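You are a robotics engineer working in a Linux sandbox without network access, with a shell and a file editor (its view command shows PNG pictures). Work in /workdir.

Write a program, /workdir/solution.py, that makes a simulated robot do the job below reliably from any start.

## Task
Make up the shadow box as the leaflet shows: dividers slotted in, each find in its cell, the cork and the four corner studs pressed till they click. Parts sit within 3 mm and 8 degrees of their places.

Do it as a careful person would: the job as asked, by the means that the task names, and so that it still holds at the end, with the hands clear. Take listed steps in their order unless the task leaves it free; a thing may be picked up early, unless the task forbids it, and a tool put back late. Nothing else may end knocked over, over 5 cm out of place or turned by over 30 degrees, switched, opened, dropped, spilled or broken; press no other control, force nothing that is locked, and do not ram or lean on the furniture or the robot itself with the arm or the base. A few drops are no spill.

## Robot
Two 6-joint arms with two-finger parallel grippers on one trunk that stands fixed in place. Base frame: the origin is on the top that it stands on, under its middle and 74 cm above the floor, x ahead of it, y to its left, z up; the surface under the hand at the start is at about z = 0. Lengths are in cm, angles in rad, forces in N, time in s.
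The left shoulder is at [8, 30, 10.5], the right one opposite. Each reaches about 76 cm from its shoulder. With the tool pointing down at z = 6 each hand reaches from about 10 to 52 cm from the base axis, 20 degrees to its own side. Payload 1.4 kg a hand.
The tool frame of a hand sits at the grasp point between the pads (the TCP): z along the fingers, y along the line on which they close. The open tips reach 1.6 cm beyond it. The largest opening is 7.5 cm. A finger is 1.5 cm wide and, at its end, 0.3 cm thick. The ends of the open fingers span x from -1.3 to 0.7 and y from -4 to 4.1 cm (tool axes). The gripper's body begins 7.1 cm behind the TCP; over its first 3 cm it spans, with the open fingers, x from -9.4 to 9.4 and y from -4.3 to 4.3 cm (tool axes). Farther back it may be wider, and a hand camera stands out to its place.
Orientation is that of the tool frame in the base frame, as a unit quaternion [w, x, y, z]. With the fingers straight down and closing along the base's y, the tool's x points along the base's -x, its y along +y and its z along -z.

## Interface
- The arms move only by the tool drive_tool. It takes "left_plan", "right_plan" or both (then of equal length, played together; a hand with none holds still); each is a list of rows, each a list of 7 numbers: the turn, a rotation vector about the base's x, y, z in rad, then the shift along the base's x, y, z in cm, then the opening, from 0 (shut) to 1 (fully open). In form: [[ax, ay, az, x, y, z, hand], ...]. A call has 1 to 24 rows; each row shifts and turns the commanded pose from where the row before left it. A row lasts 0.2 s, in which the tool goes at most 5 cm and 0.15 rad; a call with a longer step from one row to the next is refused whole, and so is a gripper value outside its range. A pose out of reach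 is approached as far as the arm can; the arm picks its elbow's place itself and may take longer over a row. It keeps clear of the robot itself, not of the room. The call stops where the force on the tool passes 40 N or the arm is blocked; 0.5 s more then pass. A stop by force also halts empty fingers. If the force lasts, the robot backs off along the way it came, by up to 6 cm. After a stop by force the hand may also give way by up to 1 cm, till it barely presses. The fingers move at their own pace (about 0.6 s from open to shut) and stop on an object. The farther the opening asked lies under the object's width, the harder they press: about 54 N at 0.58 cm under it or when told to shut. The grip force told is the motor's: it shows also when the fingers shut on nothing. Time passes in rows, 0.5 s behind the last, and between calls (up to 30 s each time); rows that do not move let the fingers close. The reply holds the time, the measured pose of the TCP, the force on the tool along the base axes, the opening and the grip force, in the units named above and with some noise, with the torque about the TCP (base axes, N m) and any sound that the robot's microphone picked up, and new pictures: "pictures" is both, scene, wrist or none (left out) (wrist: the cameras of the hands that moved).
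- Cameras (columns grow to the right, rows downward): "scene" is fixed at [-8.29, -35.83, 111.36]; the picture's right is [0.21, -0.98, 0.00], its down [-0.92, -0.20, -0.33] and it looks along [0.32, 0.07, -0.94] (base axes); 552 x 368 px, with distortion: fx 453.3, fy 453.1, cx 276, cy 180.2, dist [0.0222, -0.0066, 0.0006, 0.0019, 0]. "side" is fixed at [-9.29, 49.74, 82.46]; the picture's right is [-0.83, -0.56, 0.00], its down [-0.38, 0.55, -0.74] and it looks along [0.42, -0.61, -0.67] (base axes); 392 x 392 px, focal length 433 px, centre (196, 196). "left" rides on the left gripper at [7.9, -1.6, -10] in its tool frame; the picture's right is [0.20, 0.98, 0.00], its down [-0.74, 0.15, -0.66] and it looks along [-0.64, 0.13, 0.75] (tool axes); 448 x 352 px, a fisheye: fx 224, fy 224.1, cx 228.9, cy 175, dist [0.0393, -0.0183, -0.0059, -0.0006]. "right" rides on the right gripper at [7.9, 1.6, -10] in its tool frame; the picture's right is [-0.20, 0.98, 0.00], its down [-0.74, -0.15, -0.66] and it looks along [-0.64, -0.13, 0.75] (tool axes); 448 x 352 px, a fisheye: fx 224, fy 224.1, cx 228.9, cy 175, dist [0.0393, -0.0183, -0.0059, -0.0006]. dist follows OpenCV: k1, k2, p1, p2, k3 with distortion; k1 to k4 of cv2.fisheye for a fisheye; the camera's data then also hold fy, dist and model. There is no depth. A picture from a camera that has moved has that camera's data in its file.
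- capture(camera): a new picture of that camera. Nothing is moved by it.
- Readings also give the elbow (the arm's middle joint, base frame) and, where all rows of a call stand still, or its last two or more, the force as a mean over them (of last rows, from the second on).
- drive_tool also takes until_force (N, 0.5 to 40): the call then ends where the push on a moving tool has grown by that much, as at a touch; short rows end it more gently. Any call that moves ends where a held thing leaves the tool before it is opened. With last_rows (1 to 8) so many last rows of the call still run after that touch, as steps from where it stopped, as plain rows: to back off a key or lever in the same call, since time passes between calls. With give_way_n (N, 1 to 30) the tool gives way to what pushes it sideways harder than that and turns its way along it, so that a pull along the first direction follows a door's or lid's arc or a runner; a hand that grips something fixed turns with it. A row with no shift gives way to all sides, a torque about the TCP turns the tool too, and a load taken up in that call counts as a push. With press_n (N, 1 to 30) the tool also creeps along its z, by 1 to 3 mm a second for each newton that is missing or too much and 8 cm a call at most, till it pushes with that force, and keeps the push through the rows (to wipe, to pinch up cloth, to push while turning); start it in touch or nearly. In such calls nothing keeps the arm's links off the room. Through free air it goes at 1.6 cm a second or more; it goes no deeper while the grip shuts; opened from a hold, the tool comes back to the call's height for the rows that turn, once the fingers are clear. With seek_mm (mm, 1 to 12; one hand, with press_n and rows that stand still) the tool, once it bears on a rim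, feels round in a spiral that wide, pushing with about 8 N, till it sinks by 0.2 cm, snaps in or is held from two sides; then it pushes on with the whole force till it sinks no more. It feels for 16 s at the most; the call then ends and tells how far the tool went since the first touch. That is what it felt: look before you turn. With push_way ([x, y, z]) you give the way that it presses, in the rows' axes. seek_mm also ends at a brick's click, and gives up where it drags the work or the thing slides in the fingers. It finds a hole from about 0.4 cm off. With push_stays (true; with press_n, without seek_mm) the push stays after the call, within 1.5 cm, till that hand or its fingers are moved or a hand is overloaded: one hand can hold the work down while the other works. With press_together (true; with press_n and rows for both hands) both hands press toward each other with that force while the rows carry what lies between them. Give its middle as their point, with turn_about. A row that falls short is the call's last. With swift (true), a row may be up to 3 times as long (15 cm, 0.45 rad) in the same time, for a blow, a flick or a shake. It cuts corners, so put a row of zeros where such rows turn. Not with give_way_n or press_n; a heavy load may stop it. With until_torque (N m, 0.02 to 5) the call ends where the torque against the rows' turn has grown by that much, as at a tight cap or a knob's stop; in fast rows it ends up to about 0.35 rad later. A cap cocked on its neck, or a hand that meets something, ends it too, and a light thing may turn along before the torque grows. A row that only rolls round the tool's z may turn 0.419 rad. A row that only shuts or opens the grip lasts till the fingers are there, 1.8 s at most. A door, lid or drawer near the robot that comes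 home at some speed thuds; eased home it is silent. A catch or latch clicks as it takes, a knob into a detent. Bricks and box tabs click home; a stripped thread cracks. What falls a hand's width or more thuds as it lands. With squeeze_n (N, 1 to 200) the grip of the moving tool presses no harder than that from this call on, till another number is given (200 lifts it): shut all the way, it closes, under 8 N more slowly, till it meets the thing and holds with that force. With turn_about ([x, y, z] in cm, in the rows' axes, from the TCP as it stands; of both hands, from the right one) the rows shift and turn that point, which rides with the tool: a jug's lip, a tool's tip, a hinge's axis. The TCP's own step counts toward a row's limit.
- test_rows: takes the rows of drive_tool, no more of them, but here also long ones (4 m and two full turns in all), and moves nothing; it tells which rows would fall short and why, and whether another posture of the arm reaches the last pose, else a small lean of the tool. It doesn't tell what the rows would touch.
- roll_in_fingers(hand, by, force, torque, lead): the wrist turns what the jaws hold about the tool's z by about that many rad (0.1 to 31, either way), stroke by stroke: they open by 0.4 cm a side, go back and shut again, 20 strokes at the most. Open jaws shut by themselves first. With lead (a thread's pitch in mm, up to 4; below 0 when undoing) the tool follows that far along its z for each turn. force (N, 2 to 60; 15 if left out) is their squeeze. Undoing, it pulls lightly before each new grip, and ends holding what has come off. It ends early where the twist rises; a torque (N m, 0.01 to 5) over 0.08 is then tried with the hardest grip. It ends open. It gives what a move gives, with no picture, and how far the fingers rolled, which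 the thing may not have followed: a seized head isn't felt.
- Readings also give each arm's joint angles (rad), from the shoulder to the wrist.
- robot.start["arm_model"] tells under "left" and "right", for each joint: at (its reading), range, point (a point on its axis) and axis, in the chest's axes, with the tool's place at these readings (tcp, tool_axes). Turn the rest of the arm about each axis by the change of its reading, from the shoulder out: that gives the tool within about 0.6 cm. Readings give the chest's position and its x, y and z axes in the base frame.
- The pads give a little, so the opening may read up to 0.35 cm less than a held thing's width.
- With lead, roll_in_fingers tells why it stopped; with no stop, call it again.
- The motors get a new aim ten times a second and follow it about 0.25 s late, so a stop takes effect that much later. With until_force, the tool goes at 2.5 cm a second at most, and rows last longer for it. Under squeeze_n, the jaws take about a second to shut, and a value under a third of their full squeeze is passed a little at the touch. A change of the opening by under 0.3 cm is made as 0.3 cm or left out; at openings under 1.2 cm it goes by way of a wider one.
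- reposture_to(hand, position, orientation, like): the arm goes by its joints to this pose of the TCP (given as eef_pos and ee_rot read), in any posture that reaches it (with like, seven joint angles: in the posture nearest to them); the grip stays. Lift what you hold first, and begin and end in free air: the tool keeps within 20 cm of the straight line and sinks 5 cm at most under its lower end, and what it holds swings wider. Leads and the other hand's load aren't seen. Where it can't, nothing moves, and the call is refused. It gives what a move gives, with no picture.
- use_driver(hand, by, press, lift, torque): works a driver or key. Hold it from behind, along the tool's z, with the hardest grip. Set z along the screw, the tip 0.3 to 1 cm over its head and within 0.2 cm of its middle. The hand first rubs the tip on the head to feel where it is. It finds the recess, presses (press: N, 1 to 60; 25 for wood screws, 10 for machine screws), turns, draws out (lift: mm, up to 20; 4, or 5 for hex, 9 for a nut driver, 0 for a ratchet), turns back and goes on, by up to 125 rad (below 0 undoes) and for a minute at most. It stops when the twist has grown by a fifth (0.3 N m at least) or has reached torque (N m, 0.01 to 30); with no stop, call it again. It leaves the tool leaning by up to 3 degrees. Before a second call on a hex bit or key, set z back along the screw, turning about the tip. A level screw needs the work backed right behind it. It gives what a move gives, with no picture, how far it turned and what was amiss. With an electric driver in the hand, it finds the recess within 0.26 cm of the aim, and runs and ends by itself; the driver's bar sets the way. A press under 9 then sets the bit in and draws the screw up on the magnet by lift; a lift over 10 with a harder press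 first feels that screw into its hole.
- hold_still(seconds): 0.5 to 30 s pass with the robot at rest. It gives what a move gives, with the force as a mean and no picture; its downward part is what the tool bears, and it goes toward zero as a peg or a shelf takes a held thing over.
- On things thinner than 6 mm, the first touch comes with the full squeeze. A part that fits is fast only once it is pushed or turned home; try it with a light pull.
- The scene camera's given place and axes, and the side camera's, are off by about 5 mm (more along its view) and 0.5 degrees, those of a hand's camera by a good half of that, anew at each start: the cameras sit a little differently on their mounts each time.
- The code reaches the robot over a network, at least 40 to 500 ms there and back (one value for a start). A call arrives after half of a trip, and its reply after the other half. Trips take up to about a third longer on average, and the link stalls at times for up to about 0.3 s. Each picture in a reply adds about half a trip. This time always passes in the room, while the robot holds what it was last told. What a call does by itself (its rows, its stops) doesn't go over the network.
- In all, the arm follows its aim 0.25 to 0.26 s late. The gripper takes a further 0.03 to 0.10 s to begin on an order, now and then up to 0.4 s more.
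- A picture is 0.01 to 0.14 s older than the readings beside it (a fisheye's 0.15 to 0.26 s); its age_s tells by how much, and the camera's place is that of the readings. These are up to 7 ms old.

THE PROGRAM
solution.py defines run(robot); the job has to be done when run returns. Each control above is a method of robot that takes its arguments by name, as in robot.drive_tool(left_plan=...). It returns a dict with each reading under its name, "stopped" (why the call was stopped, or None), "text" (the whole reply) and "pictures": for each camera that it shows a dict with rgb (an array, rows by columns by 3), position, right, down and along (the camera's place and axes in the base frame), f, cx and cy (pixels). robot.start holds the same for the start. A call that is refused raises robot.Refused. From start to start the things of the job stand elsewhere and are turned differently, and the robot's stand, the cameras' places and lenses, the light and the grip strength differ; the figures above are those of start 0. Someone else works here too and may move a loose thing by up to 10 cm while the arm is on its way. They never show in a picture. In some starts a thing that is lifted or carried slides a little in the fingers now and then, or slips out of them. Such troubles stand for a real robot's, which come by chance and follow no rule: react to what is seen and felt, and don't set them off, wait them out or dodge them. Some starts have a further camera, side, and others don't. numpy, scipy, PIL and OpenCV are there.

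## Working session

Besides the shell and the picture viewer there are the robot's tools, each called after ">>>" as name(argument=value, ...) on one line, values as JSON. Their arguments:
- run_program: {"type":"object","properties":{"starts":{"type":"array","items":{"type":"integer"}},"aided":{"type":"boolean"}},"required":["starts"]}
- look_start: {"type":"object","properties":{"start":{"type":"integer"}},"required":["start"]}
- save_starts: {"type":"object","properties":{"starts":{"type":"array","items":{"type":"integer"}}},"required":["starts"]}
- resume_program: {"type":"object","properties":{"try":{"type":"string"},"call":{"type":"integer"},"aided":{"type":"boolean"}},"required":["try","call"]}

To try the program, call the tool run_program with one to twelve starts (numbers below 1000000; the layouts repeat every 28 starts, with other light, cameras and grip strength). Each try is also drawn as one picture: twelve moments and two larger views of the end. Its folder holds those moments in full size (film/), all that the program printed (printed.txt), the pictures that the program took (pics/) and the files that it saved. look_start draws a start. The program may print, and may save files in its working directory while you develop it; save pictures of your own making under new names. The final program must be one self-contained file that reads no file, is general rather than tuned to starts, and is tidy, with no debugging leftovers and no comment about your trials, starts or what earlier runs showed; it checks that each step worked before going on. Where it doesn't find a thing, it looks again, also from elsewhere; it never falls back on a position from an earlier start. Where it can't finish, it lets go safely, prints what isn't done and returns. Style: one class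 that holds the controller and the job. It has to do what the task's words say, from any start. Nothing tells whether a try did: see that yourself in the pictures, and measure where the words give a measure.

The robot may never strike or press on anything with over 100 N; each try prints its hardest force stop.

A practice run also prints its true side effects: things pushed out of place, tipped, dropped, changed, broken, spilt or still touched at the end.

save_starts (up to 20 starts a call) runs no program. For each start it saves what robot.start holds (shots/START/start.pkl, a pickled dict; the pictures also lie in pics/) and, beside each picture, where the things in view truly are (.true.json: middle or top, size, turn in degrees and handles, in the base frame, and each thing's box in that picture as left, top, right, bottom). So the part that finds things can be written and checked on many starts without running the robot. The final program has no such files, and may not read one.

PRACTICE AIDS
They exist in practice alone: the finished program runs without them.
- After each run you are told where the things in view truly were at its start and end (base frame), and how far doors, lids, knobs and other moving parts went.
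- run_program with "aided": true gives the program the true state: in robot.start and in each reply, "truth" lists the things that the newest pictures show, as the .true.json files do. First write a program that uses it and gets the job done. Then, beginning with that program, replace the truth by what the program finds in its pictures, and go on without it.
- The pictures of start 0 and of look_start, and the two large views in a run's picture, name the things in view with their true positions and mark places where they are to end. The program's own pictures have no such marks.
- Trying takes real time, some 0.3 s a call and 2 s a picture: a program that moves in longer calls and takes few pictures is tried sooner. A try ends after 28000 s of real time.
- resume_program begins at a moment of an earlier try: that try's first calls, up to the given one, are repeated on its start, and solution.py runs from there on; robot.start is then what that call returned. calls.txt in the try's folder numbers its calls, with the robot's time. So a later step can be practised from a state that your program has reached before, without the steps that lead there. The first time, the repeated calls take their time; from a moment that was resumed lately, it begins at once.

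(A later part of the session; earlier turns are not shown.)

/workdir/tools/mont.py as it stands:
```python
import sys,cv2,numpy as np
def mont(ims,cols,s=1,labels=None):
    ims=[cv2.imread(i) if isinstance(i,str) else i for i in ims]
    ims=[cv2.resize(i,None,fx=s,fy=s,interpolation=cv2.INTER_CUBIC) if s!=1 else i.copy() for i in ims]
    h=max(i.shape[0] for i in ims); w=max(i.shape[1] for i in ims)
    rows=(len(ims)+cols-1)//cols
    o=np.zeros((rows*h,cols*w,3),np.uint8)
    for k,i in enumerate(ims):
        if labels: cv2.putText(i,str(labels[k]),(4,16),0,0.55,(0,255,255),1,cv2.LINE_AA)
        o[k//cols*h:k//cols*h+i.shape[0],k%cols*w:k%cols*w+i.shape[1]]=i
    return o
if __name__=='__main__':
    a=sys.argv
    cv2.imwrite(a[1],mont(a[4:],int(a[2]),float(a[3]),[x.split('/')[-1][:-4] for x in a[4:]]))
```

```bash
cd /workdir; cat src/a_geometry.py src/b_arm.py src/c_models.py
```

```text
"""Make up the shadow box: slot in the dividers, set each find in its cell, press in the cork and the studs.

The hand cameras do the measuring. Each arm is calibrated against the box, each part is fitted as a
solid model on the table, in the fingers and in its place, and the soft arm is servoed onto the target.
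Lengths are in cm and angles in rad; poses are 4 x 4 matrices.
"""
from functools import lru_cache
from types import SimpleNamespace as Record

import cv2
import numpy as np
from scipy.ndimage import gaussian_filter1d
from scipy.optimize import linear_sum_assignment

cv2.setNumThreads(1)
norm = np.linalg.norm
DEG = np.pi / 180
HANDS = ("left", "right")


# ---------------------------------------------------------------------------------------------- poses

def pose(place=(0, 0, 0), turn=(0, 0, 0)):
    """The pose at a place, turned by a rotation vector."""
    T = np.eye(4)
    T[:3, :3] = cv2.Rodrigues(np.array(turn, float))[0]
    T[:3, 3] = place
    return T


def flat_pose(x, y, yaw=0.0, z=0.0):
    return pose((x, y, z), (0, 0, yaw))


def inverse(T):
    out = np.eye(4)
    out[:3, :3] = T[:3, :3].T
    out[:3, 3] = -T[:3, 3] @ T[:3, :3]
    return out


def apply(T, points):
    return np.asarray(points) @ T[:3, :3].T + T[:3, 3]


def turn_of(T):
    """The rotation vector of a pose."""
    return cv2.Rodrigues(T[:3, :3])[0].ravel()


def offset(A, B):
    """Pose B in the axes of pose A, as [shift, turn]."""
    D = inverse(A) @ B
    return np.r_[D[:3, 3], turn_of(D)]


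def nudged(T, step):
    """The pose moved by [shift, turn] in its own axes."""
    return T @ pose(step[:3], step[3:])


def shifted(T, shift):
    """The pose moved along the axes that it is given in."""
    return pose(shift) @ T


def raised(T, height):
    return shifted(T, (0, 0, height))


def yaw_of(T):
    return np.arctan2(T[1, 0], T[0, 0])


def tilt_of(T):
    return np.arccos(np.clip(T[2, 2], -1, 1))


def levelled(T, z=0.0):
    return flat_pose(T[0, 3], T[1, 3], yaw_of(T), z)


def wrap(angle, period=2 * np.pi):
    return (angle + period / 2) % period - period / 2


def tool_pose(place, yaw, lean=0.0):
    """The tool pointing down, its camera looking along yaw, its fingers leaning that way by lean."""
    return pose(place, (0, 0, yaw)) @ pose(turn=(0, np.pi - lean, 0))


def pose_from_reading(place, quaternion):
    w, v = quaternion[0], np.array(quaternion[1:], float)
    return pose(place, v / max(norm(v), 1e-9) * 2 * np.arctan2(norm(v), w))


def pose_from_axes(place, axes):
    u, _, vt = np.linalg.svd(np.array(axes, float).T)
    T = pose(place)
    T[:3, :3] = u @ vt
    return T


# ------------------------------------------------------------------------------------------------ arm

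SHOULDER = {"left": np.array([6, 30, 10.5]), "right": np.array([6, -30, 10.5])}
MIRROR = {"left": np.diag([1.0, -1, 1, 1]), "right": np.eye(4)}
JOINT_LOW = np.array([-2.583, -1.536, 0.035, -1.536, 0.035, -2.059])
JOINT_HIGH = np.array([3.019, 2.059, 3.054, 1.536, 3.107, 2.059])
UPPER_ARM, FOREARM, WRIST = 26.4, np.array([-6, 0, 24.5]), 7.4
TCP_FROM_WRIST = np.array([4.4, 0, 16.63])
CAMERA_MOUNT = pose_from_axes((7.88, 1.63, -10), [(-0.203, 0.9792, 0), (-0.7384, -0.153, -0.6568),
                                                  (-0.6431, -0.1334, 0.754)])
CAMERA = {"right": CAMERA_MOUNT, "left": MIRROR["left"] @ CAMERA_MOUNT @ np.diag([-1.0, 1, 1, 1])}
FULL_OPENING = 7.5
TIP = 1.6  # how far the fingertips reach beyond the TCP
QUARTER_TURN = pose(turn=(-np.pi / 2, 0, 0))


def forward(hand, q):
    """The poses of the upper arm, the forearm, the wrist and the tool at these joint angles."""
    upper = pose(turn=(0, 0, q[0])) @ pose((2, 0, 0), (0, q[1], 0))
    fore = upper @ pose((0, 0, UPPER_ARM), (0, q[2], 0))
    wrist = fore @ pose(FOREARM, (0, q[3], 0))
    tool = wrist @ pose((0, 0, WRIST), (q[4], 0, 0)) @ pose(turn=(0, q[5], 0)) @ QUARTER_TURN @ pose(TCP_FROM_WRIST)
    return pose(SHOULDER[hand]) @ MIRROR[hand] @ np.array([upper, fore, wrist, tool]) @ MIRROR[hand]


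def joints_for(hand, T):
    """The joint angles that give this tool pose, or None where it is too far."""
    T = MIRROR[hand] @ shifted(T, -SHOULDER[hand]) @ MIRROR[hand]
    wrist = apply(T, -TCP_FROM_WRIST)
    azimuth = np.arctan2(wrist[1], wrist[0])
    T = pose(turn=(0, 0, -azimuth)) @ T
    pitch, swing = np.arctan2(T[0, 2], T[2, 2]) % (2 * np.pi), np.arccos(np.clip(T[1, 2], -1, 1))
    roll = (pose(turn=(0, pitch, 0)) @ pose(turn=(swing, 0, 0))).T[:3, :3] @ T[:3, 0]
    out, up = np.hypot(*wrist[:2]) - 2 - WRIST * np.sin(pitch), wrist[2] - WRIST * np.cos(pitch)
    length = norm(FOREARM)
    cosine = (out ** 2 + up ** 2 - UPPER_ARM ** 2 - length ** 2) / (2 * UPPER_ARM * length)
    if abs(cosine) > 1:
        return None
    bend = np.arccos(cosine)
    shoulder = np.arctan2(out, up) - np.arctan2(length * np.sin(bend), UPPER_ARM + length * cosine)
    elbow = bend - np.arctan2(FOREARM[0], FOREARM[2])
    return np.array([azimuth, shoulder, elbow, pitch - shoulder - elbow, swing, np.arctan2(-roll[2], roll[0])])


def joint_margin(q):
    """How far the joints are from their ends and the elbow from being stretched."""
    return -1.0 if q is None else min((q - JOINT_LOW).min(), (JOINT_HIGH - q).min(), q[2] - 0.45)


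def joint_errors(errors, q):
    """How far the links stand from the motors' readings: six offsets and four sags under gravity."""
    upper, fore, hand = np.sin(np.cumsum(q[1:4]))
    return errors[:6] + [0, errors[6] * upper + errors[7] * fore, errors[8] * fore, errors[9] * hand, 0, 0]


def finger_points(opening, sections):
    """Corners of both fingers in the tool's axes; a section is (z, back x, thickness)."""
    return np.array([[[(x, side * (opening / 2 + y), z) for x in (0.66, back) for y in (0, thickness)]
                      for z, back, thickness in sections] for side in (-1, 1)])


FINGER_SECTIONS = [(1.6, -0.5, 0.27), (0.7, -1.25, 0.39), (-0.3, -2.1, 0.56), (-1.25, -3.0, 0.73), (-3.2, -4.7, 1.55),
                   (-5.3, -6.4, 2.45), (-7.2, -8.0, 2.45)]
# Spheres round the links: (index in forward(), x, y, z, radius).
LINK_SPHERES = np.array([(0, 0, 0, 9, 4.3), (0, 0, 0, 17, 4.3), (0, 0, 0, 26.4, 5), (1, -6, 0, 3, 4.8),
                         (1, -6, 0, 11, 3.8), (1, -6, 0, 18, 3.8), (2, 0, 0, 0, 4.2), (2, 0, 0, 7.4, 4), (2, -5, 0, 7.4, 3.3),
                         (3, -4.4, 0, -12, 3.5), (3, 3.5, 0, -11.5, 1.5), (3, 9, 1.4, -11.3, 2.2), (3, 9, -1.4, -11.3, 2.2),
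                         *[(3, x, y, -8.5, 2.2) for x in (-7.3, -1.3) for y in (-2.6, 2.6)]])
HAND_SPHERES = LINK_SPHERES[:, 0] >= 2
# The arms' feet and the mast: (x, y, z, radius).
FIXED_SPHERES = np.array([*[(6, y, z, 4.8) for y in (-30, 30) for z in (2, 6.5, 11)], (0, 0, 1, 5.8), (0, 0, 6, 5.2),
                          *[(-0.37 * (z - 8), 0, z, 2.8) for z in range(12, 64, 4)]])
PARKED = np.array([0, -0.35, 1.35, 0.5, np.pi / 2, 0])


def link_spheres(links):
    """The spheres round an arm whose links stand at these poses, as rows of (x, y, z, radius)."""
    frames = links[LINK_SPHERES[:, 0].astype(int)]
    return np.c_[np.einsum("nij,nj->ni", frames[:, :3, :3], LINK_SPHERES[:, 1:4]) + frames[:, :3, 3], LINK_SPHERES[:, 4]]


# --------------------------------------------------------------------------------------- solid models
# A model is a union of upright cones (x, y, bottom radius, top radius, bottom, top) and blocks
# (x, y, half length, half width, bottom, top), with sampled lines (point, direction) for its other edges.

def line(a, b, spacing=0.4):
    a, b = np.array(a, float), np.array(b, float)
    count = max(1, round(norm(b - a) / spacing))
    along = (np.arange(count)[:, None] + 0.5) / count
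    return np.c_[a + (b - a) * along, np.tile((b - a) / norm(b - a), (count, 1))]


def outline(corners, z, spacing=0.4, closed=True):
    ends = zip(corners, [*corners[1:], corners[0]] if closed else corners[1:])
    return np.vstack([line((*a, z), (*b, z), spacing) for a, b in ends])


def rectangle(x, y, a, b, z, spacing=0.6):
    return outline([(x - a, y - b), (x + a, y - b), (x + a, y + b), (x - a, y + b)], z, spacing)


def circle(x, y, radius, z, spacing=0.3):
    angle = np.linspace(0, 2 * np.pi, max(8, round(2 * np.pi * radius / spacing)), endpoint=False)
    cos, sin = np.cos(angle), np.sin(angle)
    return np.c_[x + radius * cos, y + radius * sin, 0 * angle + z, -sin, cos, 0 * angle]


def block_edges(x, y, a, b, bottom, top, spacing=0.6):
    corners = [line((x + i * a, y + j * b, bottom), (x + i * a, y + j * b, top), spacing)
               for i in (-1, 1) for j in (-1, 1)]
    return np.vstack([rectangle(x, y, a, b, bottom, spacing), rectangle(x, y, a, b, top, spacing), *corners])


def model(cones=(), blocks=(), lines=()):
    return Record(cones=np.array(cones, float).reshape(-1, 6), blocks=np.array(blocks, float).reshape(-1, 6),
                  lines=np.vstack([np.empty((0, 6)), *lines]))


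def edges_of(solid, eye):
    """The model's lines and the sides of its cones as seen from the eye."""
    found = [solid.lines]
    for x, y, low, high, bottom, top in solid.cones:
        away = eye[:2] - (x, y)
        touching = (low + (high - low) * (eye[2] - bottom) / (top - bottom)) / max(norm(away), 1e-6)
        if abs(touching) < 1:
            for angle in np.arctan2(away[1], away[0]) + np.array([-1, 1]) * np.arccos(touching):
                cos, sin = np.cos(angle), np.sin(angle)
                found.append(line((x + low * cos, y + low * sin, bottom), (x + high * cos, y + high * sin, top), 0.35))
    return np.vstack(found)


def hides(solid, eye, points, swell=-0.03):
    """Which of the points the model, grown by swell, hides from the eye."""
    sight = eye - points
    sight[np.abs(sight) < 1e-9] = 1e-9
    hidden = np.zeros(len(points), bool)
    if len(solid.blocks):
        x, y, a, b, bottom, top = solid.blocks.T
        ends = [(corner[None] - points[:, None]) / sight[:, None]
                for corner in (np.c_[x - a, y - b, bottom] - swell, np.c_[x + a, y + b, top] + swell)]
        hidden |= (np.maximum(np.minimum(*ends).max(2), 0) < np.minimum(np.maximum(*ends).min(2), 1)).any(1)
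    if len(solid.cones):
        x, y, low, high, bottom, top = solid.cones.T
        ends = [(z - points[:, 2:]) / sight[:, 2:] for z in (bottom - swell, top + swell)]
        first, last = np.maximum(np.minimum(*ends), 0), np.minimum(np.maximum(*ends), 1)
        dx, dy = points[:, :1] - x, points[:, 1:2] - y
        nearest = -(dx * sight[:, :1] + dy * sight[:, 1:2]) / (sight[:, :2] ** 2).sum(1, keepdims=True)
        for t in (first, last, np.clip(nearest, first, last)):
            radius = low + (high - low) * np.clip((points[:, 2:] + t * sight[:, 2:] - bottom) / (top - bottom), 0, 1)
            hidden |= ((first < last) & (np.hypot(dx + t * sight[:, :1], dy + t * sight[:, 1:2]) < radius + swell)).any(1)
    return hidden


def distance_to(solid, points):
    """The distance of each point from the model; below zero inside it."""
    gaps = []
    x, y, z = (points[:, i:i + 1] for i in range(3))
    if len(solid.blocks):
        cx, cy, a, b, bottom, top = solid.blocks.T
        gaps.append(np.stack([abs(x - cx) - a, abs(y - cy) - b, np.maximum(bottom - z, z - top)]))
    if len(solid.cones):
        cx, cy, low, high, bottom, top = solid.cones.T
        side = np.hypot(x - cx, y - cy) - np.maximum(low, high)
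        gaps.append(np.stack([side, np.minimum(side, 0), np.maximum(bottom - z, z - top)]))
    gaps = np.concatenate(gaps, 2)
    return (norm(np.maximum(gaps, 0), axis=0) + np.minimum(gaps.max(0), 0)).min(1)
```

```bash
cd /workdir; cat src/d_vision.py src/e_things.py src/f_search.py
```

```text
# --------------------------------------------------------------------------------------------- vision

def lens_of(picture):
    return (picture["f"], picture.get("fy", picture["f"]), picture["cx"], picture["cy"],
            tuple(picture.get("dist", [0] * 5)), picture.get("model") == "fisheye", picture["rgb"].shape[:2])


def project(lens, points):
    """The pixels of points given in the camera's axes."""
    fx, fy, cx, cy, k, fisheye, _ = lens
    x, y, z = np.moveaxis(points, -1, 0)
    if fisheye:
        radius = np.hypot(x, y) + 1e-12
        angle = np.arctan2(radius, z)
        scale = angle * np.polyval([*k[::-1], 1], np.minimum(angle, 1.2) ** 2) / radius
        return np.stack([x * scale * fx + cx, y * scale * fy + cy], -1)
    x, y = x / np.maximum(z, 1e-3), y / np.maximum(z, 1e-3)
    square = np.minimum(x * x + y * y, 1)
    scale = np.polyval([k[4], k[1], k[0], 1], square) + 2 * k[2] * np.clip(y, -1, 1) + 2 * k[3] * np.clip(x, -1, 1)
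    return np.stack([(x * scale + k[3] * square) * fx + cx, (y * scale + k[2] * square) * fy + cy], -1)


@lru_cache(maxsize=8)
def pixel_rays(lens):
    """The unit ray of every pixel, in the camera's axes."""
    fx, fy, cx, cy, _, fisheye, shape = lens
    pixels = np.indices(shape)[::-1].transpose(1, 2, 0)
    plane = (pixels - (cx, cy)) / (fx, fy)
    for _ in range(8):
        radius = norm(plane, axis=2, keepdims=True)
        rays = np.dstack([plane * np.sinc(radius / np.pi), np.cos(radius)] if fisheye else [plane, np.ones(shape)])
        plane = plane + (pixels - project(lens, rays)) / (fx, fy)
    return (rays / norm(rays, axis=2, keepdims=True)).astype(np.float32)


def sample(image, pixels, outside=0.0):
    """The image's values at pixels of shape (rows, columns, 2)."""
    return cv2.remap(image, pixels.astype(np.float32), None, cv2.INTER_LINEAR, borderValue=(outside,) * 3)


def edge_strength(image, pixels, normals, reach):
    """Steps along the normals, and the relative colour change at each of them."""
    steps = np.arange(-reach - 2, reach + 2.01, 0.5)
    across = pixels[:, None] + normals[:, None] * steps[:, None]
    along = (normals[:, ::-1] * (-1, 1))[:, None] * 0.8
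    colour = sum(cv2.remap(image, (across + side * along).astype(np.float32), None, cv2.INTER_CUBIC,
                           borderMode=cv2.BORDER_REPLICATE) for side in (-1, 0, 1)) / 3
    change = gaussian_filter1d(colour, 1.0 if reach < 4 else 2.0, axis=1, order=1) * 2
    return steps, norm(change, axis=2) / (colour.mean((1, 2))[:, None] + 40)


def seen_edges(view, solid, T, others=()):
    """The edge points of the model at pose T in the camera's axes that show, their pixels and their normals."""
    eye = inverse(T)[:3, 3]
    edges = edges_of(solid, eye)
    edges = edges[~hides(solid, eye, edges[:, :3])]
    points = apply(T, edges[:, :3])
    pixels = project(view.lens, points)
    tangents = (project(view.lens, points + 0.01 * edges[:, 3:] @ T[:3, :3].T) - pixels) * 100
    length = norm(tangents, axis=1)
    keep = (length * norm(points, axis=1) > 0.25 * view.lens[0]) & (sample(view.clear, pixels[None])[0] > 200)
    for other, where in others:
        back = inverse(where)
        keep &= ~hides(other, back[:3, 3], apply(back, points), 0.12)
    return edges[keep, :3], pixels[keep], (tangents[:, ::-1] * (1, -1) / (length[:, None] + 1e-9))[keep]


def match_edges(view, pixels, normals, reach):
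    """For each edge point: how far along its normal the picture's edge lies, and how much that counts."""
    steps, strength = edge_strength(view.image, pixels, normals, reach)
    before, here, after = strength[:, :-2], strength[:, 1:-1], strength[:, 2:]
    steps = steps[1:-1]
    merit = ((here >= before) & (here > after) & (abs(steps) <= reach)) * here ** 0.7 * np.exp(-0.5 * (steps / reach) ** 2)
    best = np.arange(len(pixels)), merit.argmax(1)
    fraction = 0.25 * (before[best] - after[best]) / np.minimum(before[best] - 2 * here[best] + after[best], -1e-9)
    weight = np.minimum(1, here[best] / 0.15) * (merit[best] > 0) * (here[best] > 0.035)
    return steps[best[1]] + np.clip(fraction, -0.25, 0.25), weight


def edge_jacobian(lens, T, points, normals):
    """How the points move along their normals with a [shift, turn] of the model."""
    moved = project(lens, apply(T, points[None] + np.r_[np.zeros((1, 3)), np.eye(3) * 1e-3][:, None]))
    slope = ((moved[1:] - moved[0]) * normals).sum(2).T * 1e3
    return np.c_[slope, np.cross(points, slope)]


def fit(view, solid, expected, spread, reaches, start=None, others=()):
    """Fit the model's pose in the camera's axes to the picture's edges.

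    It is expected with the given spread (standard deviations or a covariance of [shift, turn]). Returns the
    pose, the information that the picture holds on it, and the share of its edge points that were found.
    """
    T = expected if start is None else start
    prior = np.diag(np.array(spread, float) ** -2) if np.ndim(spread) == 1 else np.linalg.inv(spread)
    result = Record(pose=T, information=np.zeros((6, 6)), share=0.0, count=0)
    for reach in reaches:
        points, pixels, normals = seen_edges(view, solid, T, others)
        if len(points) < 8:
            break
        misses, weight = match_edges(view, pixels, normals, reach)
        J = edge_jacobian(view.lens, T, points, normals)
        scale, step = max(0.35, reach / 4), np.zeros(6)
        for turn in range(5):
            robust = weight ** 2 / (1 + ((misses - J @ step) / (scale if turn else 3 * scale)) ** 2) / (2 * scale) ** 2
            information = J.T @ (J * robust[:, None])
            step = np.linalg.solve(information + prior, J.T @ (robust * misses) - prior @ offset(expected, T))
        T = nudged(T, step)
        found = (abs(misses - J @ step) < 0.7) * np.minimum(1, 2 * weight)
        result = Record(pose=T, information=information, share=found.mean(), count=found.sum())
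    return result


# ------------------------------------------------------------------------------------------ the things

FLOOR, RIM = 0.66, 3.14
BOX_LENGTH, BOX_WIDTH, INNER_LENGTH, INNER_WIDTH = 12.9, 7.2, 11.8, 6.1  # all from the middle
CORNER_PINS = [(i * 12.35, j * 6.65) for i, j in ((-1, -1), (-1, 1), (1, 1), (1, -1))]


def cell(column, row):
    """The middle of a cell; columns count from the leaflet's left, row 1 is the far one and -1 the near one."""
    return (column - 1.5) * 6, row * 3.15


def box_model():
    cones, blocks, lines = [], [], []

    def post(place, radius, bottom, top, rounded=False):
        cones.append((*place, radius, radius, bottom, top - rounded * radius * 0.6))
        lines.extend([circle(*place, radius, bottom, 0.4), circle(*place, radius * (0.7 if rounded else 1), top, 0.4)])

    def block(place, a, b, bottom, top):
        blocks.append((*place, a, b, bottom, top))
        lines.append(block_edges(*blocks[-1]))

    for place in (cell(0, 1), cell(3, -1)):
        post(place, 0.28, FLOOR, 2.52, rounded=True)
    for place in (cell(0, -1), cell(3, 1)):
        post(place, 0.79, FLOOR, 2.13)
        post(place, 0.285, 2.13, 4.1, rounded=True)
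    post(cell(2, 1), 1.43, FLOOR, 1.29)
    lines.append(circle(*cell(2, 1), 1.06, 1.29, 0.4))
    post(cell(2, -1), 1.05, FLOOR, 1.56)
    post(cell(2, -1), 0.52, 1.56, 2.96, rounded=True)
    block(cell(1, 1), 0.79, 1.49, FLOOR, 2.31)
    block(cell(1, 1), 0.27, 0.77, 2.31, 2.78)
    block(cell(1, -1), 1.48, 2.59, FLOOR, 2.46)
    lines.append(rectangle(*cell(1, -1), 1.14, 2.26, 2.46))
    cones += [(*place, 0.17, 0.17, RIM, 3.7) for place in CORNER_PINS]
    lines.append(rectangle(0, 0, BOX_LENGTH, BOX_WIDTH, RIM))
    for side in (-1, 1):
        blocks += [(side * 12.35, 0, 0.55, BOX_WIDTH, 0, RIM), (0, side * 6.65, BOX_LENGTH, 0.55, 0, RIM)]
        for x in (-9, -3, 3, 9):
            lines += [rectangle(x * 1.004, side * 3.19, 2.68, 2.87, FLOOR, 0.75),
                      line((x - 2.5, side * INNER_WIDTH, RIM), (x + 2.5, side * INNER_WIDTH, RIM), 0.6)]
        for other in (-1, 1):
            x, y = side * INNER_LENGTH, side * INNER_WIDTH
            lines += [line((x, other * 0.5, RIM), (x, other * 5.8, RIM), 0.6),
                      line((x, other * 0.23, 1), (x, other * 0.23, RIM), 0.7)]
            lines += [line((slot + other * 0.23, y, 1), (slot + other * 0.23, y, RIM), 0.7) for slot in (-6, 0, 6)]
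    return model(cones, blocks, lines)


def open_fingers_model():
    """The outline of the fully open fingers as a hand's camera sees them, in the tool's axes."""
    lines = []
    for side in (-1, 1):
        outer, knee, shoulder, back, middle, root, tip, tip_end = (
            (x, side * (FULL_OPENING / 2 + y), z) for x, y, z in
            ((0.63, 0.298, 1.3), (0.66, 0.731, -1.25), (0.678, 2.192, -4.8), (-0.504, -0.018, 1.5),
             (-3.264, 0.097, -1.6), (-5.355, 0.249, -4), (0.522, 0, 1.6), (0.522, 0.12, 1.6)))
        lines += [line(outer, knee, 0.3), line(knee, shoulder), line(back, middle), line(middle, root, 0.7),
                  line(tip, tip_end, 0.04)]
    return model(lines=lines)


BOX = box_model()
OPEN_FINGERS = open_fingers_model()
LEAFLET_WIDTH, LEAFLET_HEIGHT, LEAFLET_LEAN = 21.0, 28.0, 30 * DEG  # half the width; the height along its slope


def leaflet_gap(points):
    """The distance of points from the leaflet and its stand; its foot lies along y and it leans toward x."""
    x, y, z = points.T
    sin, cos = np.sin(LEAFLET_LEAN), np.cos(LEAFLET_LEAN)
    gaps = np.stack([np.maximum(z * sin - x * cos, x - 22), abs(y) - LEAFLET_WIDTH, z - LEAFLET_HEIGHT * cos])
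    return norm(np.maximum(gaps, 0), axis=0) + np.minimum(gaps.max(0), 0)


# ------------------------------------------------------------------------------------ finding things

WARMTH, GREEN, LIGHT = range(3)
GRID = np.stack(np.meshgrid(np.arange(-25.0, 86), np.arange(-90.0, 91), indexing="ij"), -1)


def colours(image):
    """Warmth, greenness and lightness of each pixel; warmth and lightness are counted from the table's."""
    red, green, blue = cv2.split(np.log(cv2.GaussianBlur(image, (0, 0), 0.7) + 4))
    tones = np.dstack([red - blue, green - (red + blue) / 2, (red + green + blue) / 3])
    table = (abs(tones[..., GREEN] - 0.14) < 0.04) & (tones[..., LIGHT] > 3.9) & (abs(tones[..., WARMTH] - 0.2) < 0.45)
    return tones - (np.median(tones[table], 0) if table.sum() > 500 else (0.15, 0, 4.9)) * np.array([1, 0, 1], np.float32)


def table_likeness(tones):
    """From -1 on other things to 1 on the green table."""
    return np.clip(np.minimum((tones[..., GREEN] - 0.085) / 0.025, (0.3 - abs(tones[..., WARMTH])) / 0.08), -1, 1)


def top_view(views, measure, z, grid=GRID, steepest=0.25):
    """A measure of the pixels' colours, laid on the level plane at height z and averaged over the views."""
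    total, weights = np.zeros(grid.shape[:2]), np.zeros(grid.shape[:2])
    for view in views:
        points = np.dstack([grid, np.full(grid.shape[:2], z)])
        local = apply(inverse(view.camera), points)
        pixels = project(view.lens, local)
        slope = (view.camera[2, 3] - z) / norm(local, axis=2)
        weight = (sample(view.clear, pixels) > 200) * (slope > steepest) * slope ** 2
        total += weight * measure(sample(view.tones, pixels))
        weights += weight
    return total / (weights + 0.03)


def best_match(layers, yaws, allowed=1.0, grid=GRID):
    """The flat pose at which a pattern scores highest, and that score.

    A layer is (top view, points, weight); its score is the weight times the view's mean under the points.
    """
    spacing = grid[1, 0, 0] - grid[0, 0, 0]
    half = int(max(norm(points, axis=1).max() for _, points, _ in layers) / spacing) + 1
    best = (-np.inf, None)
    for yaw in yaws:
        score = 0
        for picture, points, weight in layers:
            kernel = np.zeros((2 * half + 1,) * 2, np.float32)
            cells = np.round(points @ flat_pose(0, 0, yaw)[:2, :2].T / spacing).astype(int) + half
            np.add.at(kernel, tuple(cells.T), weight / len(points))
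            score = score + cv2.filter2D(picture.astype(np.float32), -1, kernel, borderType=cv2.BORDER_CONSTANT)
        score = np.where(allowed, score, -np.inf)
        place = np.unravel_index(score.argmax(), score.shape)
        if score[place] > best[0]:
            best = (score[place], flat_pose(*grid[place], yaw))
    return best[1], best[0]


def ring(a, b, margins):
    return np.vstack([rectangle(0, 0, a + margin, b + margin, 0, 1)[:, :2] for margin in margins])


def find_leaflet(views):
    """The leaflet's foot: a leaning sheet that hides the table, with table in front of it and beside it."""
    across = np.arange(-LEAFLET_WIDTH + 0.7, LEAFLET_WIDTH, 1.4)
    beside = np.array([side * (LEAFLET_WIDTH + gap) for side in (-1, 1) for gap in (0.7, 1.7, 2.7)])
    front = np.array([(x, y) for x in (-0.7, -1.7, -2.7) for y in across])
    layers = [(top_view(views, table_likeness, 0), front, 2.0)]
    for z in (0.8, 2.5, 6, 11, 17):
        picture, x = top_view(views, table_likeness, z, steepest=0.1), z * np.tan(LEAFLET_LEAN)
        inside = np.r_[across, across[:2], across[-2:]]
        layers += [(picture, np.c_[0 * inside + x, inside], -1.0), (picture, np.c_[0 * beside + x, beside], 0.4)]
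    return best_match(layers, np.arange(-75, 76, 3) * DEG, norm(GRID, axis=2) > 20)


def find_box(views, allowed=True):
    """The box up to a half turn: a dark rim round light cells, with table all round it."""
    cells = np.array([np.add(cell(column, row), (i, j)) for column in range(4) for row in (-1, 1)
                      for i in (-1.5, 0, 1.5) for j in (-1.5, 0, 1.5)])
    light = top_view(views, lambda tones: np.clip(tones[..., LIGHT] + 0.25, -0.4, 0.4), 2)
    low, high = (top_view(views, table_likeness, z) for z in (0, RIM))
    around, rim = ring(BOX_LENGTH, BOX_WIDTH, (0.6, 1.6)), ring(BOX_LENGTH, BOX_WIDTH, (-0.6,))
    layers = [(low, around, 1.0), (high, around, 1.0), (low, rim, -1.0), (high, rim, -1.0), (high, cells, -0.5),
              (light, cells, 2.0), (light, rim, -2.0)]
    return best_match(layers, np.arange(0, 180, 4) * DEG, allowed)


def table_edge(views):
    """The convex outline of the table as far as it was seen, as rows of (normal, distance)."""
    seen = (top_view(views, table_likeness, 0, steepest=0.4) > 0.3).astype(np.uint8)
    seen = cv2.morphologyEx(seen, cv2.MORPH_OPEN, np.ones((5, 5), np.uint8))
    feet = [SHOULDER[hand][:2] + (x, y) for hand in HANDS for x in (-24, 10) for y in (-8, 8)]
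    corners = cv2.convexHull(np.vstack([GRID[seen > 0], feet]).astype(np.float32))[:, 0]
    sides = np.roll(corners, -1, 0) - corners
    normals = sides[:, ::-1] * (1, -1) / norm(sides, axis=1, keepdims=True)
    return np.c_[normals, (normals * corners).sum(1)]


def clear_pixels(lens, camera, spheres, gripper=None):
    """Where a picture isn't taken up by the robot. The gripper is its pose in the camera's axes and its opening."""
    rays = pixel_rays(lens)
    centres = apply(inverse(camera), spheres[:, :3])
    distances = norm(centres, axis=1)
    limits = np.sqrt(np.maximum(distances ** 2 - spheres[:, 3] ** 2, 1))
    coarse = (rays[::2, ::2] @ centres.T.astype(np.float32) < limits).all(2).astype(np.uint8) * 255
    clear = cv2.resize(coarse, rays.shape[1::-1], interpolation=cv2.INTER_NEAREST)
    if gripper:
        where, opening = gripper
        clear[rays[..., 2] < 0.51] = 0
        pieces = [finger[i:i + 2].reshape(-1, 3) for finger in finger_points(opening, FINGER_SECTIONS)
                  for i in range(len(finger) - 1)]
        pieces += [[(x, y + dy, z) for x in (0.8, -9) for dy in (0, 2) for z in (-6, -11)] for y in range(-5, 5, 2)]
        for piece in pieces:
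            cv2.fillConvexPoly(clear, cv2.convexHull(project(lens, apply(where, piece)).round().astype(np.int32)), 0)
    return cv2.erode(clear, np.ones((5, 5), np.uint8), borderValue=0)


def estimate(mean, covariance, clues, start):
    """The state and its covariance that best explain the clues, each a (residual function, information)."""
    state, prior = start, np.linalg.inv(covariance)
    for _ in range(3):
        normal, pull = prior.copy(), prior @ (mean - state)
        for residual, information in clues:
            miss, J = linearised(residual, state)
            weighted = J.T @ information / (1 + miss @ information @ miss / (16 * len(miss)))
            normal += weighted @ J
            pull -= weighted @ miss
        state = state + np.linalg.solve(normal, pull)
    return state, np.linalg.inv(normal)


def linearised(function, state):
    value = function(state)
    return value, np.array([function(state + step) - value for step in np.eye(len(state)) * 5e-4]).T / 5e-4
```

```bash
cd /workdir; cat src/m_job.py; cat tools/lib.py tools/dev.py
```

```text
# ------------------------------------------------------------------------------------ the controller

# The calibration state: per arm ten joint errors and the camera's [shift, turn] on its mount; then the box.
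ERRORS = {"left": slice(0, 10), "right": slice(16, 26)}
MOUNT = {"left": slice(10, 16), "right": slice(26, 32)}
BOX_STATE = slice(32, 36)  # x, y, yaw, z
STATE_SPREAD = np.array(([0.03] * 6 + [0.015] * 4 + [0.2, 0.2, 0.45] + [0.005] * 3) * 2 + [1.5, 1.5, 0.06, 0.05])
ARM_NOISE = np.array([0.05] * 3 + [0.003] * 3)  # what the arm's model leaves unexplained, at the tool
CLEAR_HEIGHT = 5.2  # above everything that lies on the table


class ShadowBoxJob:
    """Controls the two arms and does the job."""

    def __init__(self, robot):
        self.robot, self.reply = robot, robot.start
        self.aim = {hand: self.reading(hand) for hand in HANDS}
        self.grip = {hand: min(FULL_OPENING, self.reply[hand + "_opening"]) for hand in HANDS}
        self.state, self.covariance = np.zeros(len(STATE_SPREAD)), np.diag(STATE_SPREAD ** 2)
        self.views, self.parts = [], []
        self.leaflet = self.table = self.rack = None

    # ---- where things are

    def reading(self, hand):
        return pose_from_reading(self.reply[hand + "_eef_pos"], self.reply[hand + "_ee_rot"])

    def angles(self, hand):
        """The joint angles by the motors, worked out from the finer reading of the tool's pose."""
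        q = joints_for(hand, self.reading(hand))
        return np.delete(self.reply[hand + "_joint angles"], 2) if q is None else q

    def links(self, hand, q=None, state=None):
        q, state = self.angles(hand) if q is None else q, self.state if state is None else state
        return forward(hand, q + joint_errors(state[ERRORS[hand]], q))

    def tool(self, hand, q=None, state=None):
        """The true pose of the tool."""
        return self.links(hand, q, state)[3]

    def mount(self, hand, state=None):
        """The camera's pose in the tool's axes."""
        return nudged(CAMERA[hand], (self.state if state is None else state)[MOUNT[hand]])

    def camera(self, hand, q=None, state=None):
        return self.tool(hand, q, state) @ self.mount(hand, state)

    def box(self, state=None):
        return flat_pose(*(self.state if state is None else state)[BOX_STATE])

    def angles_for(self, hand, T):
        """The motor angles that truly bring the tool to this pose, or None."""
        q = joints_for(hand, T)
        if q is None:
            return None
        errors = self.state[ERRORS[hand]]
        return q - joint_errors(errors, q - joint_errors(errors, q))

    def obstacles(self):
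        """The models and poses of what lies on the table."""
        found = [(BOX, self.box())] + [(part.solid, part.pose) for part in self.parts if part.pose is not None]
        return found + ([] if self.rack is None else [(RACK, self.rack)])

    def clearance(self, hand, q):
        """The arm's least distance from the leaflet, the table's edge, the rest of the robot and things below."""
        links = self.links(hand, q)
        fingers = apply(links[3], [(x, y, z) for y in (-2.5, 2.5) for x, z in ((0, -0.5), (-3.5, -4.5))])
        spheres = np.vstack([link_spheres(links), np.c_[fingers, [2.3, 3.2] * 2]])
        centres, radii = spheres[:, :3], spheres[:, 3]
        at_hand = np.r_[HAND_SPHERES, [True] * 4]
        other = link_spheres(self.links(HANDS[hand == "left"]))
        gaps = [leaflet_gap(apply(inverse(self.leaflet), centres)) - radii - 1,
                (self.table[:, 2] - centres[:, :2] @ self.table[:, :2].T).min(1) - radii,
                norm(centres[:, None] - other[:, :3], axis=2) - radii[:, None] - other[:, 3] - 1,
                norm(centres[at_hand, None] - FIXED_SPHERES[:, :3], axis=2) - radii[at_hand, None] - FIXED_SPHERES[:, 3]]
        low = np.flatnonzero(centres[:-4, 2] - radii[:-4] < CLEAR_HEIGHT)
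        if len(low):
            gaps += [centres[low, 2] - radii[low]]
            gaps += [distance_to(solid, apply(inverse(where), centres[low])) - radii[low] for solid, where in self.obstacles()]
        return min(gap.min() for gap in gaps)

    # ---- moving

    def drive(self, hand, poses=(), grip=None, still=0, picture=False, **options):
        """Command the tool through these poses of its readings. Tells whether all rows ran."""
        self.grip[hand] = self.grip[hand] if grip is None else float(np.clip(grip, 0, FULL_OPENING))
        rows, last, opening = [], self.aim[hand], self.grip[hand] / FULL_OPENING
        for T in poses:
            turn, shift = turn_of(T @ inverse(last)), T[:3, 3] - last[:3, 3]
            count = int(max(norm(turn) / 0.148, norm(shift) / 4.9)) + 1
            rows += [[*(turn / count).tolist(), *(shift / count).tolist(), opening]] * count
            last = T
        rows += [[0.0] * 6 + [opening]] * max(still, not rows)
        while rows:
            batch, rows = rows[:24], rows[24:]
            shown = {"pictures": "wrist"} if picture and not rows else {}
            self.reply = self.robot.drive_tool(**{hand + "_plan": batch}, **shown, **options)
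            if self.reply["stopped"] or "out of reach" in self.reply["text"]:
                self.aim[hand] = self.reading(hand)
                return False
        self.aim[hand] = last
        return True

    def leg(self, hand, start, goal):
        """Joint angles, one set a row, that lead from start to goal with the tool's height changing evenly."""
        ends = [forward(hand, q)[3] for q in (start, goal)]
        probes = [forward(hand, start + (goal - start) * share)[3] for share in np.linspace(0, 1, 7)]
        steps = np.array([offset(a, b) for a, b in zip(probes, probes[1:])])
        count = int(6 * max(norm(steps[:, :3], axis=1).max() / 4, norm(steps[:, 3:], axis=1).max() / 0.14)) + 1
        shares = np.clip((np.arange(count + 1) + 0.5) / count, 0, 1)
        path = []
        for share in shares[:-1]:
            q = start + (goal - start) * share
            T = forward(hand, q)[3]
            dip = ends[0][2, 3] + (ends[1][2, 3] - ends[0][2, 3]) * share - T[2, 3]
            lifted = joints_for(hand, raised(T, dip)) if dip > 0 and T[2, 3] < 16 else q
            path.append(lifted if joint_margin(lifted) > 0.01 else q)
        return path + [goal]

    def route(self, hand, start, goal):
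        """A clear path between two sets of joint angles, drawn in toward the shoulder where need be, or None."""
        def drawn_in(q, roll):
            return np.array([q[0], -0.12, 1.85, 1.41, np.pi / 2, roll])

        needed = min(0.0, self.clearance(hand, start), self.clearance(hand, goal)) - 0.3
        middle = (start + goal) / 2
        for stops in ([], [drawn_in(middle, middle[5])], [drawn_in(start, start[5])], [drawn_in(goal, goal[5])],
                      [drawn_in(start, start[5]), drawn_in(goal, goal[5])],
                      [np.r_[start[0], 0.1, 1.6, 1.2, np.pi / 2, start[5]], np.r_[goal[0], 0.1, 1.6, 1.2, np.pi / 2, goal[5]]]):
            corners = [start, *stops, goal]
            path = [q for a, b in zip(corners, corners[1:]) for q in self.leg(hand, a, b)]
            if all(self.clearance(hand, q) > needed for q in path):
                return path
        return None

    def travel(self, hand, goal, **options):
        """Take the arm through free air to these joint angles. Tells whether it got there."""
        path = self.route(hand, self.angles(hand), goal)
        return path is not None and self.drive(hand, [forward(hand, q)[3] for q in path], **options)

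    def park(self, hand):
        """Fold the arm up out of the other's way."""
        if self.reading(hand)[2, 3] > 40:
            return True
        return any(self.clearance(hand, q) > 0 and self.travel(hand, q)
                   for q in (PARKED + [azimuth, 0, 0, 0, 0, 0] for azimuth in (-0.3, 0, 0.4, -0.8)))

    def take_turn(self, hand):
        self.park(HANDS[hand == "left"])

    # ---- looking

    def view_of(self, name, picture):
        """A picture with what is needed to measure in it."""
        hand = name if name in HANDS else None
        view = Record(hand=hand, image=picture["rgb"].astype(np.float32), lens=lens_of(picture), gripper=None)
        view.tones = colours(view.image)
        if hand:
            view.q = self.angles(hand)
            view.camera = self.camera(hand)
            view.gripper = inverse(self.mount(hand)), self.reply[hand + "_opening"]
        else:
            view.camera = pose_from_axes(picture["position"], [picture[axis] for axis in ("right", "down", "along")])
        arms = [link_spheres(self.links(side))[~HAND_SPHERES | (side != hand)] for side in HANDS]
        view.clear = clear_pixels(view.lens, view.camera, np.vstack([FIXED_SPHERES, *arms]), view.gripper)
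        return view

    def look(self, name):
        """A new picture, or the one that came with the last move."""
        pictures = self.reply.get("pictures") or {}
        picture = pictures.pop(name, None) or self.robot.capture(camera=name)["pictures"][name]
        return self.view_of(name, picture)

    def look_from(self, hand, q, grip=None):
        return self.look(hand) if self.travel(hand, q, grip=grip, still=2, picture=True) else None

    def viewpoints(self, hand, heights):
        """Joint angles all round the arm from which its camera looks down on the table."""
        found = []
        side = -1 if hand == "left" else 1
        for azimuth in np.arange(-90, 106, 15) * DEG * side:
            for radius in (22, 29, 36, 42):
                place = SHOULDER[hand][:2] + radius * np.array([np.cos(azimuth), np.sin(azimuth)])
                for yaw, lean in ((0, 0), (-50, -10), (50, -10), (-95, -20), (95, -20)):
                    options = (self.angles_for(hand, tool_pose((*place, z), azimuth + yaw * DEG, lean * DEG)) for z in heights)
                    q = next((q for q in options if joint_margin(q) > 0.07), None)
                    if q is not None and self.clearance(hand, q) > 2:
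                        found.append(q)
        return found

    def shows(self, camera, view, points):
        """How well a camera at this pose, masked like the view, shows each point: 0 (not) to 1 (near, from above)."""
        local = apply(inverse(camera), points)
        distance = norm(local, axis=1)
        visible = sample(view.clear, project(view.lens, local)[None])[0] > 200
        return visible * np.clip((camera[2, 3] / distance - 0.5) * 4, 0, 1) * np.clip((55 - distance) / 15, 0, 1)

    def blank_view(self, hand):
        """The lens of a hand's camera and what the open gripper leaves of its picture."""
        lens = next(view.lens for view in self.views if view.hand == hand)
        gripper = inverse(self.mount(hand)), FULL_OPENING
        return Record(lens=lens, clear=clear_pixels(lens, np.eye(4), np.empty((0, 4)), gripper))

    def sweep(self):
        """Picture all the table that the arms reach."""
        spots = GRID[::3, ::3].reshape(-1, 2)
        spots = np.c_[spots, np.zeros(len(spots))]
        nearest = np.min([norm(spots[:, :2] - SHOULDER[hand][:2], axis=1) for hand in HANDS], 0)
        behind = apply(inverse(self.leaflet), spots)
        spots = spots[(nearest > 8) & (nearest < 64) & (spots[:, 0] > -4) & (behind[:, 0] < np.where(abs(behind[:, 1]) < 21, 0, 14))
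                      & ((self.table[:, 2] - spots[:, :2] @ self.table[:, :2].T).min(1) > 5)]
        options = []
        for hand in HANDS:
            blank = self.blank_view(hand)
            options += [(hand, q, self.shows(self.camera(hand, q), blank, spots)) for q in self.viewpoints(hand, (14.5, 13, 11))]
        wanted, chosen = np.ones(len(spots)), []
        while options and len(chosen) < 14:
            best = max(options, key=lambda option: option[2] @ wanted)
            if best[2] @ wanted < 10:
                break
            chosen.append(best)
            wanted *= 1 - 0.9 * best[2]
        for hand in HANDS:
            self.tour(hand, [q for side, q, _ in chosen if side == hand])

    def tour(self, hand, stops):
        """Take a picture at each of these joint angles, the nearest first."""
        if stops:
            self.take_turn(hand)
        while stops:
            stops.sort(key=lambda q: norm(q - self.angles(hand)))
            view = self.look_from(hand, stops.pop(0), FULL_OPENING)
            self.views += [view] * (view is not None)

    # ---- calibration

    def learn(self, clues):
        self.state, self.covariance = estimate(self.state, self.covariance, clues, self.state)

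    def finger_clue(self, hand):
        """Where the camera sits on its mount, from the open fingers, which stand still in its pictures."""
        views = [view for view in self.views if view.hand == hand and view.gripper[1] > FULL_OPENING - 0.1]
        image = np.median([view.image for view in views], 0)
        steady = Record(image=image, lens=views[0].lens, clear=np.full(image.shape[:2], 255, np.uint8))
        found = fit(steady, OPEN_FINGERS, inverse(CAMERA[hand]), [0.3] * 3 + [0.005] * 3, (8, 6, 4, 3, 2, 1.5))
        trust = found.information * (found.share > 0.6)
        return lambda state: offset(found.pose, inverse(self.mount(hand, state))), trust

    def fit_box(self, view, others=(), flipped=False, reaches=None):
        """Fit the box in a hand's picture. The result also holds the clue that this gives on the state."""
        def expected(state):
            return inverse(self.camera(view.hand, view.q, state)) @ self.box(state)

        guess = expected(self.state)
        _, J = linearised(lambda state: offset(guess, expected(state)), self.state)
        from_tool = inverse(self.tool(view.hand, view.q)) @ self.box()
        _, K = linearised(lambda step: offset(from_tool, nudged(np.eye(4), step) @ from_tool), np.zeros(6))
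        noise = K @ np.diag(ARM_NOISE ** 2) @ K.T
        spread = J @ self.covariance @ J.T + noise
        doubt = np.sqrt(np.trace(spread[:3, :3]) + 100 * np.trace(spread[3:, 3:]))
        reaches = reaches or [reach for reach in (20, 14, 10, 7, 5) if reach < 30 * doubt] + [4, 3, 2, 1.5]
        found = fit(view, BOX, guess @ flat_pose(0, 0, np.pi * flipped), spread * 4, reaches, others=others)
        trust = np.linalg.inv(np.linalg.inv(found.information + 1e-3 * np.eye(6)) * 4 + noise)
        found.clue = lambda state: offset(found.pose, expected(state)), trust
        found.good = found.share > 0.55 and found.count > 70
        return found

    def box_views(self, hand, count):
        """Joint angles, unlike each other, from which the hand's camera sees much of the box."""
        points = apply(self.box(), [(x, y, 2) for x in np.linspace(-12, 12, 7) for y in (-6, 0, 6)])
        blank = self.blank_view(hand)
        options = [(self.shows(camera, blank, points).mean() * min(1.0, 26 / norm(camera[:3, 3] - points.mean(0))), q)
                   for q in self.viewpoints(hand, (9, 7.5)) for camera in [self.camera(hand, q)]]
        chosen = []
        while options and len(chosen) < count:
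            chosen.append(max(options, key=lambda o: o[0] * min([1.5] + [norm(o[1] - q) for q in chosen]) ** 0.5)[1])
        return chosen

    def calibrate(self):
        """Work out each arm's errors and the box's pose from pictures of the box and of the fingers."""
        mean, covariance = self.state.copy(), self.covariance
        fingers = [self.finger_clue(hand) for hand in HANDS]
        self.state, self.covariance = estimate(mean, covariance, fingers, self.state)
        views = [view for view in self.views if view.hand]
        votes = sum(self.fit_box(view, flipped=True).count - self.fit_box(view).count for view in self.best_of_box(views)[:4])
        if votes > 0:
            mean[BOX_STATE][2] += np.pi
            self.state[BOX_STATE][2] += np.pi
        clues = {}
        for view in self.best_of_box(views) * 2:
            found = None if id(view) in clues else self.fit_box(view)
            if found and found.good:
                clues[id(view)] = view.hand, found.clue
                self.state, self.covariance = estimate(mean, covariance, fingers + [clue for _, clue in clues.values()], self.state)
        for view in views:
            view.camera = self.camera(view.hand, view.q)
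        return {hand: sum(side == hand for side, _ in clues.values()) for hand in HANDS}

    def best_of_box(self, views):
        """The views that show a fair part of the box, the best first."""
        points = apply(self.box(), [(x, y, 2) for x in np.linspace(-12, 12, 7) for y in (-6, 0, 6)])
        rated = [(self.shows(view.camera, view, points).mean(), view) for view in views]
        return [view for share, view in sorted(rated, key=lambda pair: -pair[0]) if share > 0.2]

    def map_room(self):
        self.leaflet, _ = find_leaflet(self.views)
        self.table = table_edge(self.views)

    def survey(self):
        """Find the leaflet, the table and the box, and calibrate both arms."""
        self.views = [self.look(name) for name in list(self.reply["pictures"])]
        self.map_room()
        box, _ = find_box(self.views)
        self.state[BOX_STATE] = *box[:2, 3], yaw_of(box), 0
        self.sweep()
        box, _ = find_box(self.views)
        self.state[BOX_STATE] = *box[:2, 3], yaw_of(box), 0
        for hand in HANDS[::-1]:
            self.tour(hand, self.box_views(hand, 4))
        counts = self.calibrate()
        self.map_room()
        return counts

# dev loader: executes the source pieces in one namespace
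import glob as _g, pickle, sys, time, json, os
for _f in sorted(_g.glob('/workdir/src/[a-z]_*.py')): exec(compile(open(_f).read(),_f,'exec'),globals())
np.set_printoptions(precision=3,suppress=True,linewidth=170)
from mont import mont
def draw(view,solid,T,s=3,others=(),im=None,col=(255,255,0),r=8):
    if im is None: im=cv2.resize(np.clip(view.image,0,255).astype(np.uint8)[...,::-1],None,fx=s,fy=s,interpolation=cv2.INTER_CUBIC)
    for u in seen_edges(view,solid,T,others)[1]: cv2.circle(im,tuple(int(v) for v in ((u+.5)*s-.5)*8),r,col,-1,cv2.LINE_AA,3)
    return im
def crop(im,uv,s,half):
    c=((np.asarray(uv)+.5)*s).astype(int); h=int(half*s); p=cv2.copyMakeBorder(im,h,h,h,h,cv2.BORDER_CONSTANT)
    c=np.clip(c,0,[im.shape[1],im.shape[0]]); return p[c[1]:c[1]+2*h,c[0]:c[0]+2*h][::-1,::-1].copy()
# dev helpers: recording robot wrapper and replay
from lib import *
class Rec:
    """wraps the robot, logs calls and replies (with pictures) to calls.pkl"""
    def __init__(s,robot):
        s.r=robot; s.Refused=robot.Refused; s.f=open('calls.pkl','wb'); s.start=robot.start; s.n=0; s.truth={}
        pickle.dump(('start',{},robot.start),s.f); s.f.flush()
    def __getattr__(s,name):
        def call(**k):
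            r=getattr(s.r,name)(**k); s.n+=1; pickle.dump((name,k,r),s.f); s.f.flush(); return r
        return call
def calls(path):
    f=open(path,'rb'); out=[]
    while True:
        try: out.append(pickle.load(f))
        except (EOFError,pickle.UnpicklingError): return out
class Fake:
    """kinematic stand-in that returns the start pictures"""
    class Refused(Exception): pass
    def __init__(s,n):
        s.start=pickle.load(open(f'/workdir/shots/{n}/start.pkl','rb')); s.pics=dict(s.start['pictures']); s.d=dict(s.start); s.t=0
        s.T={h:pose_from_reading(s.d[h+'_eef_pos'],s.d[h+'_ee_rot']) for h in HANDS}
    def drive_tool(s,pictures=None,**k):
        from scipy.spatial.transform import Rotation as R
        for h in HANDS:
            for r in k.get(h+'_plan',[]):
                assert norm(r[:3])<=.15 and norm(r[3:6])<=5
                T=s.T[h].copy(); T[:3,:3]=pose(turn=r[:3])[:3,:3]@T[:3,:3]; T[:3,3]+=r[3:6]; s.T[h]=T; s.t+=.2
                if joint_margin(joints_for(h,T))<0: print('LIMIT',h,joints_for(h,T))
            s.d[h+'_eef_pos']=s.T[h][:3,3].tolist(); s.d[h+'_ee_rot']=np.roll(R.from_matrix(s.T[h][:3,:3]).as_quat(),1).tolist()
        s.t+=.8
        return {**s.d,'time':s.t,'stopped':None,'text':'','pictures':dict(s.pics) if pictures else {}}
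    def capture(s,camera): return {'pictures':dict(s.pics)}
```

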